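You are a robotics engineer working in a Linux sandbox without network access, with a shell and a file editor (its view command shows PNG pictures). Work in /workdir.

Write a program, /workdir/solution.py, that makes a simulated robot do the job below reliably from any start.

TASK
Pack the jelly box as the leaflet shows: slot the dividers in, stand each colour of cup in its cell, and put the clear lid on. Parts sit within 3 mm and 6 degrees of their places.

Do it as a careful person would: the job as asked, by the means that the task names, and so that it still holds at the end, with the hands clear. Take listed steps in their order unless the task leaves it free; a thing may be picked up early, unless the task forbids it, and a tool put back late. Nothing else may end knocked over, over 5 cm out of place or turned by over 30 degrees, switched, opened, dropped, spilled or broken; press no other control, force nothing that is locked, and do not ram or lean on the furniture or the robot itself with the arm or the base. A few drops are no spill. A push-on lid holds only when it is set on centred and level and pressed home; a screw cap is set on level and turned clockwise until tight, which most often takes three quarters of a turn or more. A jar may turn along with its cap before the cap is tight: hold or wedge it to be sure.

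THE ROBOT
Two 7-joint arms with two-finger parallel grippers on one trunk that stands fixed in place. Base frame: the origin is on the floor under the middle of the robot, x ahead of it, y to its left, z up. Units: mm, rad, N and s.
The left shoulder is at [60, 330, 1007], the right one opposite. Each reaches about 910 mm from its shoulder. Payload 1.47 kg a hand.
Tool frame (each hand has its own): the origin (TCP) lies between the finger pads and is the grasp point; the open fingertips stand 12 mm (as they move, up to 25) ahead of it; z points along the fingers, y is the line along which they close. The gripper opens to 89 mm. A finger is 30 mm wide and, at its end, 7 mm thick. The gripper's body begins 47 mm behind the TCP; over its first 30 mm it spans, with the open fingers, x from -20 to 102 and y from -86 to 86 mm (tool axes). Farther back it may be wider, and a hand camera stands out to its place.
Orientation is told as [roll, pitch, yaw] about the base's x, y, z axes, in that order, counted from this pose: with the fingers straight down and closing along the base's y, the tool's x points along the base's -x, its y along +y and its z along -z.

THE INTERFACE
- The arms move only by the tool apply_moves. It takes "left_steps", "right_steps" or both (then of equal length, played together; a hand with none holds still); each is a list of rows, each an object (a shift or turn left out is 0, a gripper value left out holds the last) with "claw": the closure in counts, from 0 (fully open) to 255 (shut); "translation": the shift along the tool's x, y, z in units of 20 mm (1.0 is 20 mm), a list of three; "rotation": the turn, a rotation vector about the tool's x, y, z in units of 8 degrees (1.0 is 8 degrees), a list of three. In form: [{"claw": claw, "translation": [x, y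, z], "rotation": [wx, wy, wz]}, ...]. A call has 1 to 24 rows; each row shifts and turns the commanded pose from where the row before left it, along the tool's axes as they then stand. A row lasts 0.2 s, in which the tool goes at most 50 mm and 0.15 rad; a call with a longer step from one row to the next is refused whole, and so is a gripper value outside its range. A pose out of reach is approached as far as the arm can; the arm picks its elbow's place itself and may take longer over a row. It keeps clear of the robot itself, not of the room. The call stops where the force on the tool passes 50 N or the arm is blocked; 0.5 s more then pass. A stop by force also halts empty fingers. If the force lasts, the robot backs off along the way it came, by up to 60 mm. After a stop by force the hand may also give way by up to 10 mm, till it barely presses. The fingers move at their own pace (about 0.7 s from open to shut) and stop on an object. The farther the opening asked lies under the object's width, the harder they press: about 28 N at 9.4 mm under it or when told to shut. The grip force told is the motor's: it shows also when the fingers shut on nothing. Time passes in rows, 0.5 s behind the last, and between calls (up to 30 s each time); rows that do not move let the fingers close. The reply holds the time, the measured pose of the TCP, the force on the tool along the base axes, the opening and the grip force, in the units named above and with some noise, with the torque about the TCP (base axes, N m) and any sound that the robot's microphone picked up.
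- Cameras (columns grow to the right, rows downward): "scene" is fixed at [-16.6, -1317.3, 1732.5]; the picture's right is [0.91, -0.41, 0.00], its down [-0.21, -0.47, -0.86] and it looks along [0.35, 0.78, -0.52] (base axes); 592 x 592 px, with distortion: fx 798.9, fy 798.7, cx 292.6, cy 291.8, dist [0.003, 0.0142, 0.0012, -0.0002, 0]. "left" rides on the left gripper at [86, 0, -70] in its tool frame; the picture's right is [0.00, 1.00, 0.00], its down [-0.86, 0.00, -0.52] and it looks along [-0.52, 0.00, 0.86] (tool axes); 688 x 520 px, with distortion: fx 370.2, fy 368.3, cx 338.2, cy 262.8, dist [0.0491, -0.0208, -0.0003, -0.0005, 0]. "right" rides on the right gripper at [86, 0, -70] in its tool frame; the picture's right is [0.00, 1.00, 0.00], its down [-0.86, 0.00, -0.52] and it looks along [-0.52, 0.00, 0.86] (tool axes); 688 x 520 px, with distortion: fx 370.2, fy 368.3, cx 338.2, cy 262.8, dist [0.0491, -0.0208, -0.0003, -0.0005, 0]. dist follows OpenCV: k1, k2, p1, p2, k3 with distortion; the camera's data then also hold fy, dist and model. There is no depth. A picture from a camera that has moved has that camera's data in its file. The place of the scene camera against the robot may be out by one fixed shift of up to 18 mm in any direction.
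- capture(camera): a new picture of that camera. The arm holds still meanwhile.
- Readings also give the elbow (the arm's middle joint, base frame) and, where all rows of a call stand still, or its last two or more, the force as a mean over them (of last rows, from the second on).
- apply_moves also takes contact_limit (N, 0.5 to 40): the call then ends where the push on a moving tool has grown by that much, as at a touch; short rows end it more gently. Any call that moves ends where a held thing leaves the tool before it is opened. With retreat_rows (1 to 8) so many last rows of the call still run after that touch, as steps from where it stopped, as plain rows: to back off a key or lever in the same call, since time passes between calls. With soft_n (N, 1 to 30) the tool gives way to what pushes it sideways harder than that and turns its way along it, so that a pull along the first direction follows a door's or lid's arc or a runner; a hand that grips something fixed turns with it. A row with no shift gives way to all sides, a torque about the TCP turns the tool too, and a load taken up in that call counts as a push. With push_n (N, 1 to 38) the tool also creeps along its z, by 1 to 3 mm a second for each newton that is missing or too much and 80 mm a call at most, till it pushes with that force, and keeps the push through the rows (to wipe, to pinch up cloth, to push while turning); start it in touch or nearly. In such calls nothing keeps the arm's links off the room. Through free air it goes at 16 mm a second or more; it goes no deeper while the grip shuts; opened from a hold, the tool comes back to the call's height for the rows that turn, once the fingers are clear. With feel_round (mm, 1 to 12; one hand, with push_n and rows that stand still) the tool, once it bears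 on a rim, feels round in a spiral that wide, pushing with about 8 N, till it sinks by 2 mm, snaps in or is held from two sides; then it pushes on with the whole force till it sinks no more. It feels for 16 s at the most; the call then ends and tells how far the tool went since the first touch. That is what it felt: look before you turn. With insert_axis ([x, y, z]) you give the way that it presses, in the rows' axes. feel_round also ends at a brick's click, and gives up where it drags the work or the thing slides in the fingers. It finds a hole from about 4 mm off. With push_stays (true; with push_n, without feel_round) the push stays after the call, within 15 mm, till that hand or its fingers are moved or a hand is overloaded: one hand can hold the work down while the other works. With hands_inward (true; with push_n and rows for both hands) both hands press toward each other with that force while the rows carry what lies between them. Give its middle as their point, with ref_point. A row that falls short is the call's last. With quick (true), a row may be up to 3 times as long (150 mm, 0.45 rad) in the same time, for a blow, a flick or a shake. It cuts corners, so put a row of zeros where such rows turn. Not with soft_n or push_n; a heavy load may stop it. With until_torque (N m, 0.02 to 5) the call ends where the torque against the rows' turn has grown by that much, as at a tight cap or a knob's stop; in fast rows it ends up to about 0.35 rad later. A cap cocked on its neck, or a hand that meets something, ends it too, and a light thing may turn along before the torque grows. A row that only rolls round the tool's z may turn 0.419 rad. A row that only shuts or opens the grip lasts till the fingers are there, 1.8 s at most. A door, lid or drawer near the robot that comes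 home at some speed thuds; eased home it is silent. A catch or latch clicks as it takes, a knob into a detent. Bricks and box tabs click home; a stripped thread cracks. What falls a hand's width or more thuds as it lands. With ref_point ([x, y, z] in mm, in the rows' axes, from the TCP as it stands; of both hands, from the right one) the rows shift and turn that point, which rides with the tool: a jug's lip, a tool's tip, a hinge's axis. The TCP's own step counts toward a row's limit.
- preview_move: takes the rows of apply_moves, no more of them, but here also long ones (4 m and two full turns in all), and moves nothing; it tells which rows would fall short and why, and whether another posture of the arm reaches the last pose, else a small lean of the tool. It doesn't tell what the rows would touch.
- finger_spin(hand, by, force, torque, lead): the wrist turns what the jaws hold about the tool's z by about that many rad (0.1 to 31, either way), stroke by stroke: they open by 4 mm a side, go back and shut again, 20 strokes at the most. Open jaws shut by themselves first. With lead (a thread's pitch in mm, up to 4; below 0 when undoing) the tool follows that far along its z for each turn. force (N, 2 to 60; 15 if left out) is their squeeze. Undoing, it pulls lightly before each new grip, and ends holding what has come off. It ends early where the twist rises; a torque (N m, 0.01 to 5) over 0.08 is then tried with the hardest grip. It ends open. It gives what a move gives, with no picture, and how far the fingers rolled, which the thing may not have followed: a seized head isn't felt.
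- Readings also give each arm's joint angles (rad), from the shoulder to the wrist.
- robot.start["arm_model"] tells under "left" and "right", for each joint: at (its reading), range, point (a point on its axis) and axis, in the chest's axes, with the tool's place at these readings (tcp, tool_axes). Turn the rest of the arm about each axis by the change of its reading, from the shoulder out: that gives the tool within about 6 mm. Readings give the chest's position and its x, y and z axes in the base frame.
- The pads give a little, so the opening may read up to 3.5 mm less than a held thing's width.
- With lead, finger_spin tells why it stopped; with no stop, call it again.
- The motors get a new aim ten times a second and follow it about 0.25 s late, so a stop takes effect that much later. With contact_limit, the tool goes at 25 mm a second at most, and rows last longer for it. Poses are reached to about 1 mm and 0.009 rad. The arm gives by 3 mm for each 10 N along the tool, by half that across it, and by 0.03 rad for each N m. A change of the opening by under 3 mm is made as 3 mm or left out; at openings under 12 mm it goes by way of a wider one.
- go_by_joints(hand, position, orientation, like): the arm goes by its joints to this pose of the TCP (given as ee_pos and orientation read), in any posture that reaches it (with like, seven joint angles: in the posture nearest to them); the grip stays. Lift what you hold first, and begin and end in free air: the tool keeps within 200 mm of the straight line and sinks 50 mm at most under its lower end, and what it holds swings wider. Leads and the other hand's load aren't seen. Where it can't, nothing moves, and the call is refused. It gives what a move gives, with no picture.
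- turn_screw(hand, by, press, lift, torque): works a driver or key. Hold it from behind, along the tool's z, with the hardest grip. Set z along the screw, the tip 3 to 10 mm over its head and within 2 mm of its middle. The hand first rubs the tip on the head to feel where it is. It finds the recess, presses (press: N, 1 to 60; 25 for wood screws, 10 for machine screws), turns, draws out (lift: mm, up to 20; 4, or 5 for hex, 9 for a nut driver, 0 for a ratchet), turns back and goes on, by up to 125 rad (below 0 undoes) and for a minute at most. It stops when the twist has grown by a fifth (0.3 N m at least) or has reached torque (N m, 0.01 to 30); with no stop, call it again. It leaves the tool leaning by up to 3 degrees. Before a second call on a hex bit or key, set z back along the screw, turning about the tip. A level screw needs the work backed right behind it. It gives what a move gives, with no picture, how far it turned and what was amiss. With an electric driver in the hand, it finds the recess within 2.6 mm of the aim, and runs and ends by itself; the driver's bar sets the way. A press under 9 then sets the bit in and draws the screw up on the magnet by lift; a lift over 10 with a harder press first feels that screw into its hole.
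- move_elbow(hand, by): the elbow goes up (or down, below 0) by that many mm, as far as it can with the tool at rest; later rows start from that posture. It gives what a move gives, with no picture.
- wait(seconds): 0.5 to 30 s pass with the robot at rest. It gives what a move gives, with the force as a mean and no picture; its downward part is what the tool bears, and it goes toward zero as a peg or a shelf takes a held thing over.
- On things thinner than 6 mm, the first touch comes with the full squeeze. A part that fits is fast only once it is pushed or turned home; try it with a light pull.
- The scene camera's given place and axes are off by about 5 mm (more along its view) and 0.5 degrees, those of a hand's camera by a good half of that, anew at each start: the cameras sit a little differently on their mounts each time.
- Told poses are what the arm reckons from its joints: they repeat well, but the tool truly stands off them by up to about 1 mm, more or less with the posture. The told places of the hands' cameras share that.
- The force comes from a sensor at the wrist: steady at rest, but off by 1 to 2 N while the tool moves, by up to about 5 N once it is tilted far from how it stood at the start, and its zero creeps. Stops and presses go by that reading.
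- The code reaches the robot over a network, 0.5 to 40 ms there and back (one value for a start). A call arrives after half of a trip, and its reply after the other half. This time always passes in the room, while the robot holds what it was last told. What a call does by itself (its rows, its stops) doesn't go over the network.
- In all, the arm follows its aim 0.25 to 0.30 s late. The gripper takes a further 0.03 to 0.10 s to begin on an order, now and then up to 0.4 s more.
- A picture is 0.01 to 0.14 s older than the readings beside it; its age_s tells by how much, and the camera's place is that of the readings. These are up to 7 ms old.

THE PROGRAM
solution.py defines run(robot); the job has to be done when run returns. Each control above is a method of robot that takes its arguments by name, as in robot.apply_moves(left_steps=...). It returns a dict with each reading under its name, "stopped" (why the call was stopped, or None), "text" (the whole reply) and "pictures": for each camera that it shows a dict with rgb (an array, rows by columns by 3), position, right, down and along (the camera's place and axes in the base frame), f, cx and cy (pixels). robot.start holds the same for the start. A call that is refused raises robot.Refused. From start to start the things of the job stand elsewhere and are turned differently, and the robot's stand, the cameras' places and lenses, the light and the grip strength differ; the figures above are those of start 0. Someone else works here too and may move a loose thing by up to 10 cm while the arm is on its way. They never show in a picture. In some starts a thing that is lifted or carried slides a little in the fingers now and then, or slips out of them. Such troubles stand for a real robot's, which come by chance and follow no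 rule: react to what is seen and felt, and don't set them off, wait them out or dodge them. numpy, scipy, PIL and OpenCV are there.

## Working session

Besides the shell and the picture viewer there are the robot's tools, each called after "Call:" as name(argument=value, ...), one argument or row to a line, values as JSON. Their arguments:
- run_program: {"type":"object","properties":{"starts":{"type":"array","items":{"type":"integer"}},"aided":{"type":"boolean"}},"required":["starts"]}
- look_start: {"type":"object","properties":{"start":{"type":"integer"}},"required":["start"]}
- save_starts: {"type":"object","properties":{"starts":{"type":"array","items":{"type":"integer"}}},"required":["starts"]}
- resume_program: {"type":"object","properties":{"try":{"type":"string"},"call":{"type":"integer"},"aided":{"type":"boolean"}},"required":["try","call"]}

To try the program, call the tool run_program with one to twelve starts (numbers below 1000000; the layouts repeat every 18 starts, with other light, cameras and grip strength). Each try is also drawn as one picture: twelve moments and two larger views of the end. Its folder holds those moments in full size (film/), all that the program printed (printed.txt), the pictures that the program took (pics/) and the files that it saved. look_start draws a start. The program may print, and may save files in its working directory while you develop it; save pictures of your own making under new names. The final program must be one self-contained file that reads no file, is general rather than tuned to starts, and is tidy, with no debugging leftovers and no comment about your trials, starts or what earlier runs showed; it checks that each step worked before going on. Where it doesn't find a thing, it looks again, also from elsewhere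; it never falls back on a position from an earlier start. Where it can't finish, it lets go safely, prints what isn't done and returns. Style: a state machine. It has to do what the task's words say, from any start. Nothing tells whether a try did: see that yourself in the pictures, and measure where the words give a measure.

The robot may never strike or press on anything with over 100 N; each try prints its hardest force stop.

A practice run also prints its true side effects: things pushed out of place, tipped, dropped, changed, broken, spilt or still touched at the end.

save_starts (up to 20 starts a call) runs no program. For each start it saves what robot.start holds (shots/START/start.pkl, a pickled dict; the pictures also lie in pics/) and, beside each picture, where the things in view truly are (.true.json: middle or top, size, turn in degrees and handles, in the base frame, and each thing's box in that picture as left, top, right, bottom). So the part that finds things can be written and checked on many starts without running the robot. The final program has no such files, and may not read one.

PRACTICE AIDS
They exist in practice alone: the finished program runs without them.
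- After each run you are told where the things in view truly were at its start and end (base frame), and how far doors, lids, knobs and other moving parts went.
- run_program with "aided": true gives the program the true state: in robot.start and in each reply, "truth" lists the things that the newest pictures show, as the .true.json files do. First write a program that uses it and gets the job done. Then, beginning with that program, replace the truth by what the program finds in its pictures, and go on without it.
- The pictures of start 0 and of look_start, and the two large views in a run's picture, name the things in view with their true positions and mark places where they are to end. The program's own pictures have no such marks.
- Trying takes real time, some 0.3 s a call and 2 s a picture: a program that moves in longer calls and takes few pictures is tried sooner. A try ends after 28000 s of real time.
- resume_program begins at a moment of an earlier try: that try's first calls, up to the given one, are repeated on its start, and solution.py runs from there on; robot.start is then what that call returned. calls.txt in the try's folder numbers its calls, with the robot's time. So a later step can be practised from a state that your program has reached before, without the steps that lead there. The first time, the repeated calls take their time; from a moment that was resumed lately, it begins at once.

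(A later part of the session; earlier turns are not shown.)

```bash
cd /workdir; cmp solution.py tmp/final_d.py && echo "solution.py = final_d"
cat > tmp/ends.py <<'EOF'
"""Reads 'start: box | long | short x3 | cups in the reported order (r o g p r o g p) | lid' and measures against the leaflet."""
import sys, numpy as np
PITCH=50.5; COL='pgor'
for line in sys.stdin:
    if not line.strip(): continue
    tag,rest=line.split(':'); box,lon,short,cups,lid=[np.array(p.replace(',',' ').split(),float) for p in rest.split('|')]
    a=np.radians(box[3]); R=np.array([[np.cos(a),np.sin(a)],[-np.sin(a),np.cos(a)]]); loc=lambda p:R@(p[:2]-box[:2])
    ang=lambda d:abs((d+90)%180-90)
    D=[np.linalg.norm(loc(lon))]; A=[ang(lon[3]-box[3]),ang(lid[3]-box[3])]; z=[lon[2]-788,lid[2]-812]; ks=set()
    for s in short.reshape(3,4):
        q=loc(s); k=round(q[0]/PITCH); ks.add(k); D.append(np.linalg.norm(q-[k*PITCH,0])); A.append(ang(s[3]-box[3]-90)); z.append(s[2]-788)
    C=[]; cells=set(); right=True
    for c,p in zip('rogp'*2,cups.reshape(8,3)):
        q=loc(p); k=round(q[0]/PITCH+1.5); side=1 if q[1]>0 else -1; cells.add((k,side))
        right&=(COL if side>0 else COL[::-1])[k]==c; C.append(np.linalg.norm(q-[(k-1.5)*PITCH,side*PITCH/2])); z.append(p[2]-796)
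    print(f"{tag}: dividers {max(D):.1f} mm, cups {max(C):.1f} mm, lid {np.linalg.norm(loc(lid)):.1f} mm, turn {max(A):.0f} deg, dz {np.abs(z).max():.0f}, colours {'right' if right and len(cells)==8 and ks=={-1,0,1} else 'WRONG'}")
EOF
python3 tmp/ends.py <<'EOF'
129: 438 55 784 -36 | 438 55 788 -36 | 478 26 788 -127, 397 85 788 54, 438 56 788 53 | 514 31 796, 473 61 796, 432 91 796, 484 -9 796, 362 79 796, 402 50 796, 443 21 796, 392 121 796 | 438 55 812 -36
130: 677 61 784 -168 | 677 61 788 12 | 726 71 788 -78, 677 61 788 -78, 627 50 788 -78 | 608 21 796, 696 90 796, 707 41 796, 598 70 796, 746 101 796, 658 31 796, 647 80 796, 756 51 796 | 676 60 812 -168
131: 676 10 784 -90 | 676 10 788 -90 | 676 60 788 0, 676 10 788 0, 676 -40 788 -180 | 651 86 796, 701 -15 796, 701 36 796, 651 -66 796, 700 -65 796, 650 35 796, 651 -16 796, 702 85 796 | 675 10 812 -90
132: 613 119 784 92 | 613 118 788 -88 | 612 169 788 -178, 613 118 788 2, 615 68 788 2 | 641 44 796, 587 145 796, 638 145 796, 635 195 796, 585 193 796, 640 95 796, 589 92 796, 591 42 796 | 613 119 812 -88
134: 575 60 784 -90 | 575 60 788 -90 | 575 10 788 0, 575 60 788 0, 575 110 788 -1 | 600 -16 796, 551 86 796, 551 35 796, 601 135 796, 550 135 796, 600 34 796, 601 85 796, 550 -16 796 | 575 60 812 -90
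135: 646 23 784 -96 | 646 23 788 -96 | 652 73 788 -6, 646 23 788 -6, 641 -27 788 -6 | 663 -55 796, 625 52 796, 619 1 796, 680 96 796, 629 100 796, 668 -5 796, 674 46 796, 613 -49 796 | 646 23 812 -96
EOF
```

```text
solution.py = final_d
129: dividers 1.1 mm, cups 1.4 mm, lid 0.0 mm, turn 1 deg, dz 0, colours right
130: dividers 0.8 mm, cups 1.1 mm, lid 1.4 mm, turn 0 deg, dz 0, colours right
131: dividers 0.5 mm, cups 1.5 mm, lid 1.0 mm, turn 0 deg, dz 0, colours right
132: dividers 1.0 mm, cups 1.7 mm, lid 0.0 mm, turn 0 deg, dz 0, colours right
134: dividers 0.5 mm, cups 1.5 mm, lid 0.0 mm, turn 1 deg, dz 0, colours right
135: dividers 0.8 mm, cups 1.9 mm, lid 0.0 mm, turn 0 deg, dz 0, colours right
```

Call:
run_program(
  starts=[138,142,143,144,145,146],
)

```text
start 138: the program ran to its end; ended at 988 s after 738 calls; force stops 0; side effects: none; picture: runs/028_start138/film.png
truly, at the start (base frame, mm): blue gift box base middle [706.0, -11.0, 784.0], turned -89.0 degrees; long divider middle [549.0, -295.0, 789.0], turned -90.0 degrees; short divider middle [585.0, -235.0, 789.0], turned -90.0 degrees; short divider middle [585.0, -355.0, 789.0], turned -90.0 degrees; short divider middle [621.0, -295.0, 789.0], turned -90.0 degrees; red jelly cup middle [523.0, 192.0, 792.0], turned 137.0 degrees; orange jelly cup middle [580.0, 277.0, 792.0], turned -35.0 degrees; green jelly cup middle [661.0, 144.0, 792.0], turned 64.0 degrees; purple jelly cup middle [491.0, 45.0, 783.0], turned 173.0 degrees; red jelly cup middle [781.0, 143.0, 792.0], turned -116.0 degrees; orange jelly cup middle [715.0, 283.0, 792.0], turned -163.0 degrees; green jelly cup middle [643.0, 352.0, 783.0], turned 107.0 degrees; purple jelly cup middle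 [538.0, -72.0, 792.0], turned -126.0 degrees; clear lid middle [728.0, -295.0, 808.0], turned -90.0 degrees; divider holder middle [585.0, -295.0, 777.0], turned -90.0 degrees; brown work board middle [655.0, -40.0, 764.0], turned -90.0 degrees
truly, at the end (base frame, mm): blue gift box base middle [707.0, -10.0, 784.0], turned -88.0 degrees; long divider middle [707.0, -10.0, 788.0], turned -88.0 degrees; short divider middle [706.0, 40.0, 788.0], turned -179.0 degrees; short divider middle [708.0, -60.0, 788.0], turned -178.0 degrees; short divider middle [706.0, -10.0, 788.0], turned -178.0 degrees; red jelly cup middle [679.0, 65.0, 796.0], turned -176.0 degrees; orange jelly cup middle [734.0, -34.0, 796.0], turned -109.0 degrees; green jelly cup middle [731.0, 16.0, 796.0], turned 126.0 degrees; purple jelly cup middle [683.0, -87.0, 796.0], turned 174.0 degrees; red jelly cup middle [733.0, -85.0, 796.0], turned -145.0 degrees; orange jelly cup middle [681.0, 14.0, 796.0], turned -117.0 degrees; green jelly cup middle [682.0, -36.0, 796.0], turned 49.0 degrees; purple jelly cup middle [730.0, 66.0, 796.0], turned 177.0 degrees; clear lid middle [707.0, -10.0, 812.0], turned -89.0 degrees
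The box is packed and the lid is on.

start 142: the program ran to its end; ended at 1325 s after 945 calls; force stops 0; side effects: none; picture: runs/028_start142/film.png
truly, at the start (base frame, mm): blue gift box base middle [625.0, -40.0, 784.0], turned -90.0 degrees; long divider middle [499.0, -295.0, 789.0], turned -90.0 degrees; short divider middle [535.0, -235.0, 789.0], turned -90.0 degrees; short divider middle [535.0, -355.0, 789.0], turned -90.0 degrees; short divider middle [571.0, -295.0, 789.0], turned -90.0 degrees; red jelly cup middle [514.0, 11.0, 792.0], turned 25.0 degrees; orange jelly cup middle [476.0, 278.0, 792.0], turned 84.0 degrees; green jelly cup middle [513.0, 379.0, 777.0], turned 8.0 degrees; purple jelly cup middle [482.0, 209.0, 792.0], turned 176.0 degrees; red jelly cup middle [547.0, 209.0, 792.0], turned 134.0 degrees; orange jelly cup middle [567.0, 123.0, 792.0], turned -22.0 degrees; green jelly cup middle [705.0, 213.0, 792.0], turned 49.0 degrees; purple jelly cup middle [629.0, 378.0, 777.0], turned -174.0 degrees; clear lid middle [678.0, -295.0, 808.0], turned -90.0 degrees; divider holder middle [535.0, -295.0, 777.0], turned -90.0 degrees; brown work board middle [605.0, -40.0, 764.0], turned -90.0 degrees
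truly, at the end (base frame, mm): blue gift box base middle [625.0, -40.0, 784.0], turned -90.0 degrees; long divider middle [625.0, -41.0, 788.0], turned -90.0 degrees; short divider middle [625.0, -40.0, 788.0], turned 0.0 degrees; short divider middle [626.0, -91.0, 788.0], turned 0.0 degrees; short divider middle [625.0, 9.0, 788.0], turned 0.0 degrees; red jelly cup middle [600.0, 36.0, 796.0], turned 84.0 degrees; orange jelly cup middle [600.0, -15.0, 796.0], turned 25.0 degrees; green jelly cup middle [651.0, -16.0, 796.0], turned 78.0 degrees; purple jelly cup middle [600.0, -116.0, 796.0], turned 175.0 degrees; red jelly cup middle [651.0, -115.0, 796.0], turned 104.0 degrees; orange jelly cup middle [650.0, -65.0, 796.0], turned -68.0 degrees; green jelly cup middle [600.0, -65.0, 796.0], turned 109.0 degrees; purple jelly cup middle [651.0, 35.0, 796.0], turned -147.0 degrees; clear lid middle [626.0, -40.0, 812.0], turned -90.0 degrees; divider holder middle [533.0, -295.0, 777.0], turned -90.0 degrees
truly, parts that move: upper blank right front tab turns from 90 (shut) to 0 (open) degrees: -0 at the start, -0 to -0 on the way, -0 at the end
setback: the fingers missed the orange cup
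The box is packed and the lid is on.

start 143: the program ran to its end; ended at 1058 s after 759 calls; force stops 0; side effects: none; picture: runs/028_start143/film.png
truly, at the start (base frame, mm): blue gift box base middle [675.0, 60.0, 784.0], turned -90.0 degrees; long divider middle [549.0, -195.0, 789.0], turned -90.0 degrees; short divider middle [585.0, -135.0, 789.0], turned -90.0 degrees; short divider middle [585.0, -255.0, 789.0], turned -90.0 degrees; short divider middle [621.0, -195.0, 789.0], turned -90.0 degrees; red jelly cup middle [553.0, 479.0, 777.0], turned 174.0 degrees; orange jelly cup middle [578.0, 71.0, 792.0], turned -93.0 degrees; green jelly cup middle [530.0, 262.0, 792.0], turned 64.0 degrees; purple jelly cup middle [513.0, 101.0, 792.0], turned 57.0 degrees; red jelly cup middle [777.0, 383.0, 792.0], turned 157.0 degrees; orange jelly cup middle [559.0, 187.0, 792.0], turned 70.0 degrees; green jelly cup middle [689.0, 389.0, 792.0], turned -166.0 degrees; purple jelly cup middle [633.0, 227.0, 792.0], turned -98.0 degrees; clear lid middle [728.0, -195.0, 808.0], turned -90.0 degrees; divider holder middle [585.0, -195.0, 777.0], turned -90.0 degrees; brown work board middle [655.0, 60.0, 764.0], turned -90.0 degrees
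truly, at the end (base frame, mm): blue gift box base middle [676.0, 60.0, 784.0], turned -91.0 degrees; long divider middle [676.0, 60.0, 788.0], turned 89.0 degrees; short divider middle [677.0, 110.0, 788.0], turned 0.0 degrees; short divider middle [676.0, 59.0, 788.0], turned -1.0 degrees; short divider middle [676.0, 10.0, 788.0], turned 179.0 degrees; red jelly cup middle [701.0, -16.0, 796.0], turned 78.0 degrees; orange jelly cup middle [651.0, 85.0, 796.0], turned -3.0 degrees; green jelly cup middle [651.0, 35.0, 796.0], turned -12.0 degrees; purple jelly cup middle [651.0, -15.0, 796.0], turned 56.0 degrees; red jelly cup middle [651.0, 136.0, 796.0], turned 81.0 degrees; orange jelly cup middle [701.0, 34.0, 796.0], turned 114.0 degrees; green jelly cup middle [702.0, 85.0, 796.0], turned 148.0 degrees; purple jelly cup middle [702.0, 134.0, 796.0], turned -53.0 degrees; clear lid middle [677.0, 60.0, 812.0], turned -91.0 degrees
The box is packed and the lid is on.

start 144: the program ran to its end; ended at 922 s after 727 calls; force stops 0; side effects: none; picture: runs/028_start144/film.png
truly, at the start (base frame, mm): blue gift box base middle [628.0, 16.0, 784.0], turned -90.0 degrees; long divider middle [501.0, -238.0, 789.0], turned -90.0 degrees; short divider middle [537.0, -178.0, 789.0], turned -90.0 degrees; short divider middle [536.0, -298.0, 789.0], turned -90.0 degrees; short divider middle [573.0, -238.0, 789.0], turned -90.0 degrees; red jelly cup middle [507.0, 169.0, 792.0], turned 91.0 degrees; orange jelly cup middle [533.0, 72.0, 792.0], turned -79.0 degrees; green jelly cup middle [689.0, 328.0, 792.0], turned -157.0 degrees; purple jelly cup middle [475.0, 99.0, 792.0], turned 167.0 degrees; red jelly cup middle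 [480.0, 286.0, 792.0], turned 165.0 degrees; orange jelly cup middle [689.0, 257.0, 792.0], turned -146.0 degrees; green jelly cup middle [505.0, 11.0, 792.0], turned 88.0 degrees; purple jelly cup middle [495.0, -72.0, 792.0], turned 140.0 degrees; clear lid middle [680.0, -239.0, 808.0], turned -90.0 degrees; divider holder middle [537.0, -238.0, 777.0], turned -90.0 degrees; brown work board middle [608.0, 17.0, 764.0], turned -90.0 degrees
truly, at the end (base frame, mm): blue gift box base middle [628.0, 17.0, 784.0], turned -90.0 degrees; long divider middle [628.0, 17.0, 788.0], turned -90.0 degrees; short divider middle [628.0, 67.0, 788.0], turned 0.0 degrees; short divider middle [628.0, -33.0, 788.0], turned 0.0 degrees; short divider middle [628.0, 17.0, 788.0], turned 0.0 degrees; red jelly cup middle [603.0, 92.0, 796.0], turned 31.0 degrees; orange jelly cup middle [603.0, 42.0, 796.0], turned -169.0 degrees; green jelly cup middle [654.0, 42.0, 796.0], turned -172.0 degrees; purple jelly cup middle [603.0, -59.0, 796.0], turned 167.0 degrees; red jelly cup middle [653.0, -59.0, 796.0], turned 180.0 degrees; orange jelly cup middle [654.0, -9.0, 796.0], turned -56.0 degrees; green jelly cup middle [603.0, -9.0, 796.0], turned -3.0 degrees; purple jelly cup middle [654.0, 92.0, 796.0], turned -174.0 degrees; clear lid middle [628.0, 18.0, 812.0], turned -90.0 degrees
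The box is packed and the lid is on.

start 145: the program ran to its end; ended at 949 s after 739 calls; force stops 0; side effects: none; picture: runs/028_start145/film.png
truly, at the start (base frame, mm): blue gift box base middle [509.0, 1.0, 784.0], turned -167.0 degrees; long divider middle [443.0, -233.0, 789.0], turned -90.0 degrees; short divider middle [479.0, -173.0, 789.0], turned -90.0 degrees; short divider middle [479.0, -293.0, 789.0], turned -90.0 degrees; short divider middle [515.0, -233.0, 789.0], turned -90.0 degrees; red jelly cup middle [406.0, 172.0, 792.0], turned 65.0 degrees; orange jelly cup middle [506.0, 127.0, 792.0], turned -104.0 degrees; green jelly cup middle [544.0, 187.0, 792.0], turned 96.0 degrees; purple jelly cup middle [416.0, 269.0, 792.0], turned -138.0 degrees; red jelly cup middle [660.0, 197.0, 792.0], turned -62.0 degrees; orange jelly cup middle [635.0, 275.0, 792.0], turned 79.0 degrees; green jelly cup middle [477.0, 228.0, 792.0], turned -96.0 degrees; purple jelly cup middle [451.0, 394.0, 792.0], turned -82.0 degrees; clear lid middle [622.0, -233.0, 808.0], turned -90.0 degrees; divider holder middle [479.0, -233.0, 777.0], turned -90.0 degrees; brown work board middle [549.0, 22.0, 764.0], turned -90.0 degrees
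truly, at the end (base frame, mm): blue gift box base middle [508.0, 0.0, 784.0], turned -167.0 degrees; long divider middle [508.0, 0.0, 788.0], turned 13.0 degrees; short divider middle [459.0, -11.0, 788.0], turned -77.0 degrees; short divider middle [508.0, 0.0, 788.0], turned -77.0 degrees; short divider middle [557.0, 11.0, 788.0], turned -77.0 degrees; red jelly cup middle [441.0, -42.0, 796.0], turned 64.0 degrees; orange jelly cup middle [528.0, 29.0, 796.0], turned 165.0 degrees; green jelly cup middle [477.0, 18.0, 796.0], turned 4.0 degrees; purple jelly cup middle [587.0, -8.0, 796.0], turned 176.0 degrees; red jelly cup middle [576.0, 41.0, 796.0], turned -169.0 degrees; orange jelly cup middle [489.0, -31.0, 796.0], turned 32.0 degrees; green jelly cup middle [539.0, -20.0, 796.0], turned -142.0 degrees; purple jelly cup middle [429.0, 7.0, 796.0], turned -143.0 degrees; clear lid middle [507.0, 0.0, 812.0], turned 13.0 degrees
The box is packed and the lid is on.

start 146: the program ran to its end; ended at 1347 s after 975 calls; force stops 0; side effects: none; picture: runs/028_start146/film.png
truly, at the start (base frame, mm): blue gift box base middle [608.0, 123.0, 784.0], turned 3.0 degrees; long divider middle [499.0, -95.0, 789.0], turned -90.0 degrees; short divider middle [535.0, -35.0, 789.0], turned -90.0 degrees; short divider middle [535.0, -155.0, 789.0], turned -90.0 degrees; short divider middle [571.0, -95.0, 789.0], turned -90.0 degrees; red jelly cup middle [419.0, 474.0, 777.0], turned 59.0 degrees; orange jelly cup middle [425.0, 195.0, 777.0], turned 60.0 degrees; green jelly cup middle [471.0, 303.0, 792.0], turned 96.0 degrees; purple jelly cup middle [679.0, 477.0, 792.0], turned 21.0 degrees; red jelly cup middle [727.0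, 360.0, 792.0], turned 29.0 degrees; orange jelly cup middle [672.0, 553.0, 783.0], turned 23.0 degrees; green jelly cup middle [524.0, 493.0, 792.0], turned 86.0 degrees; purple jelly cup middle [461.0, 376.0, 792.0], turned 103.0 degrees; clear lid middle [678.0, -95.0, 808.0], turned -90.0 degrees; divider holder middle [535.0, -95.0, 777.0], turned -90.0 degrees; brown work board middle [605.0, 160.0, 764.0], turned -90.0 degrees
truly, at the end (base frame, mm): blue gift box base middle [610.0, 123.0, 784.0], turned 3.0 degrees; long divider middle [610.0, 123.0, 788.0], turned 3.0 degrees; short divider middle [610.0, 123.0, 788.0], turned -87.0 degrees; short divider middle [660.0, 125.0, 788.0], turned -87.0 degrees; short divider middle [560.0, 120.0, 788.0], turned -87.0 degrees; red jelly cup middle [537.0, 92.0, 796.0], turned -120.0 degrees; orange jelly cup middle [586.0, 96.0, 796.0], turned 60.0 degrees; green jelly cup middle [584.0, 146.0, 796.0], turned 40.0 degrees; purple jelly cup middle [686.0, 101.0, 796.0], turned -21.0 degrees; red jelly cup middle [685.0, 152.0, 796.0], turned 15.0 degrees; orange jelly cup middle [634.0, 150.0, 796.0], turned -33.0 degrees; green jelly cup middle [636.0, 98.0, 796.0], turned 59.0 degrees; purple jelly cup middle [534.0, 144.0, 796.0], turned 106.0 degrees; clear lid middle [609.0, 123.0, 812.0], turned 3.0 degrees
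setback: the fingers missed the red cup
The box is packed and the lid is on.
```

```bash
cd /workdir; cmp solution.py tmp/final_d.py && cmp solution.py runs/028_start146/solution.py && cmp solution.py runs/027_start129/solution.py && echo "solution.py is the version tried in 027 and 028"
python3 tmp/ends.py <<'EOF'
138: 707 -10 784 -88 | 707 -10 788 -88 | 706 40 788 -179, 708 -60 788 -178, 706 -10 788 -178 | 679 65 796, 734 -34 796, 731 16 796, 683 -87 796, 733 -85 796, 681 14 796, 682 -36 796, 730 66 796 | 707 -10 812 -89
142: 625 -40 784 -90 | 625 -41 788 -90 | 625 -40 788 0, 626 -91 788 0, 625 9 788 0 | 600 36 796, 600 -15 796, 651 -16 796, 600 -116 796, 651 -115 796, 650 -65 796, 600 -65 796, 651 35 796 | 626 -40 812 -90
143: 676 60 784 -91 | 676 60 788 89 | 677 110 788 0, 676 59 788 -1, 676 10 788 179 | 701 -16 796, 651 85 796, 651 35 796, 651 -15 796, 651 136 796, 701 34 796, 702 85 796, 702 134 796 | 677 60 812 -91
144: 628 17 784 -90 | 628 17 788 -90 | 628 67 788 0, 628 -33 788 0, 628 17 788 0 | 603 92 796, 603 42 796, 654 42 796, 603 -59 796, 653 -59 796, 654 -9 796, 603 -9 796, 654 92 796 | 628 18 812 -90
145: 508 0 784 -167 | 508 0 788 13 | 459 -11 788 -77, 508 0 788 -77, 557 11 788 -77 | 441 -42 796, 528 29 796, 477 18 796, 587 -8 796, 576 41 796, 489 -31 796, 539 -20 796, 429 7 796 | 507 0 812 13
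146: 610 123 784 3 | 610 123 788 3 | 610 123 788 -87, 660 125 788 -87, 560 120 788 -87 | 537 92 796, 586 96 796, 584 146 796, 686 101 796, 685 152 796, 634 150 796, 636 98 796, 534 144 796 | 609 123 812 3
EOF
grep -n -i "DEV\|say(\|trace(\|pickle\|open(\|truth\|trial\|earlier run\|start [0-9]" solution.py | head; sed -n 1,30p solution.py; grep -n "^ *#" solution.py | grep -v -- "-----" | cut -c1-150
```

```text
solution.py is the version tried in 027 and 028
138: dividers 1.0 mm, cups 1.9 mm, lid 0.0 mm, turn 1 deg, dz 0, colours right
142: dividers 1.5 mm, cups 1.5 mm, lid 1.0 mm, turn 0 deg, dz 0, colours right
143: dividers 1.0 mm, cups 1.6 mm, lid 1.0 mm, turn 1 deg, dz 0, colours right
144: dividers 0.5 mm, cups 1.1 mm, lid 1.0 mm, turn 0 deg, dz 0, colours right
145: dividers 0.4 mm, cups 1.7 mm, lid 1.0 mm, turn 0 deg, dz 0, colours right
146: dividers 0.8 mm, cups 2.3 mm, lid 1.0 mm, turn 0 deg, dz 0, colours right
"""Packs the jelly box as the leaflet shows: the long divider, the short ones, two rows of cups, the lid.

The hands' cameras survey the table and are calibrated on the box. Then each part is measured from near by, carried,
aligned over its place, lowered by feel and looked at again. After a setback the table is surveyed afresh.
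The state machine is the class Job at the end. Units: mm, rad and N; poses are 4 x 4 matrices in the base frame.
"""

import cv2
import numpy as np
from scipy import ndimage
from scipy.spatial.transform import Rotation

UP = np.array([0.0, 0.0, 1.0])
TOOL_DOWN = np.diag([-1.0, 1.0, -1.0])
CORNERS = np.array(np.meshgrid([-1, 1], [-1, 1], [-1, 1])).reshape(3, -1).T


class Setback(Exception):
    """A step went wrong in a way that calls for a fresh look at the table."""


# ---------------------------------------------------------------- rigid poses

def turn(vector):
    """Rotation matrix of a rotation vector."""
    return Rotation.from_rotvec(np.array(vector, float)).as_matrix()


def turn_vector(matrix):
    return Rotation.from_matrix(matrix).as_rotvec()
240:# hue, its spread and its drift in glare (degrees), and the saturations between which the likeness rises from 0 to 1
923:        # Its distance shows only roughly, and as a rule it slides straight down.
1760:# how far a load may have slid down in the fingers unseen
1762:# the score from which a cup that was searched for in close pictures counts as found
1764:# yaw from the direction of the reach, and where the box's middle is to lie in the tool's frame
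1798:    # ---- helpers
1860:    # ---- states: getting to know the table
1964:    # ---- states: one carry
2289:    # ---- states: trouble and the end
```

View /workdir/runs/028_start146/film.png

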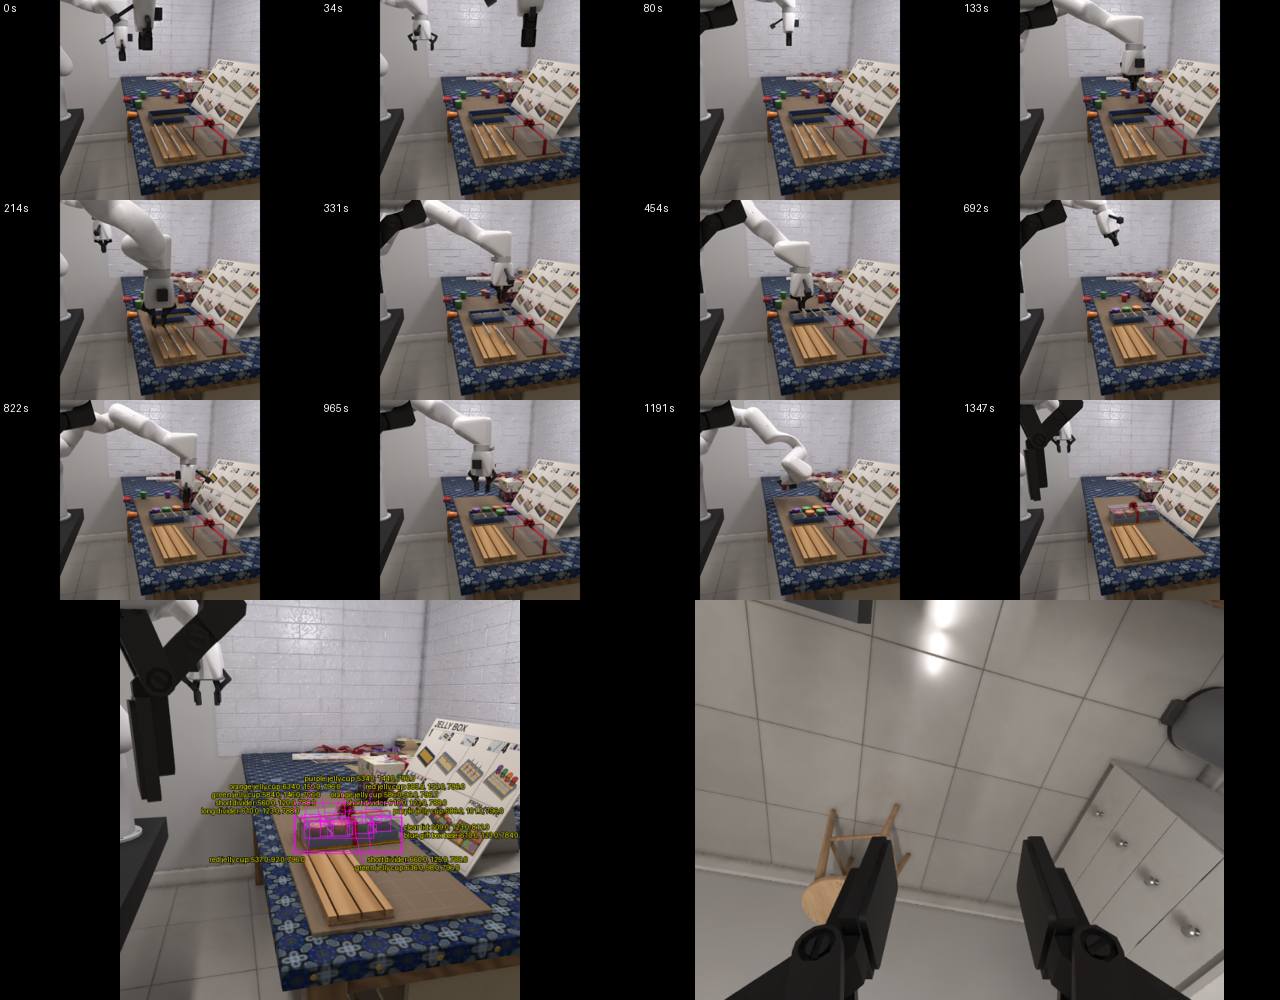

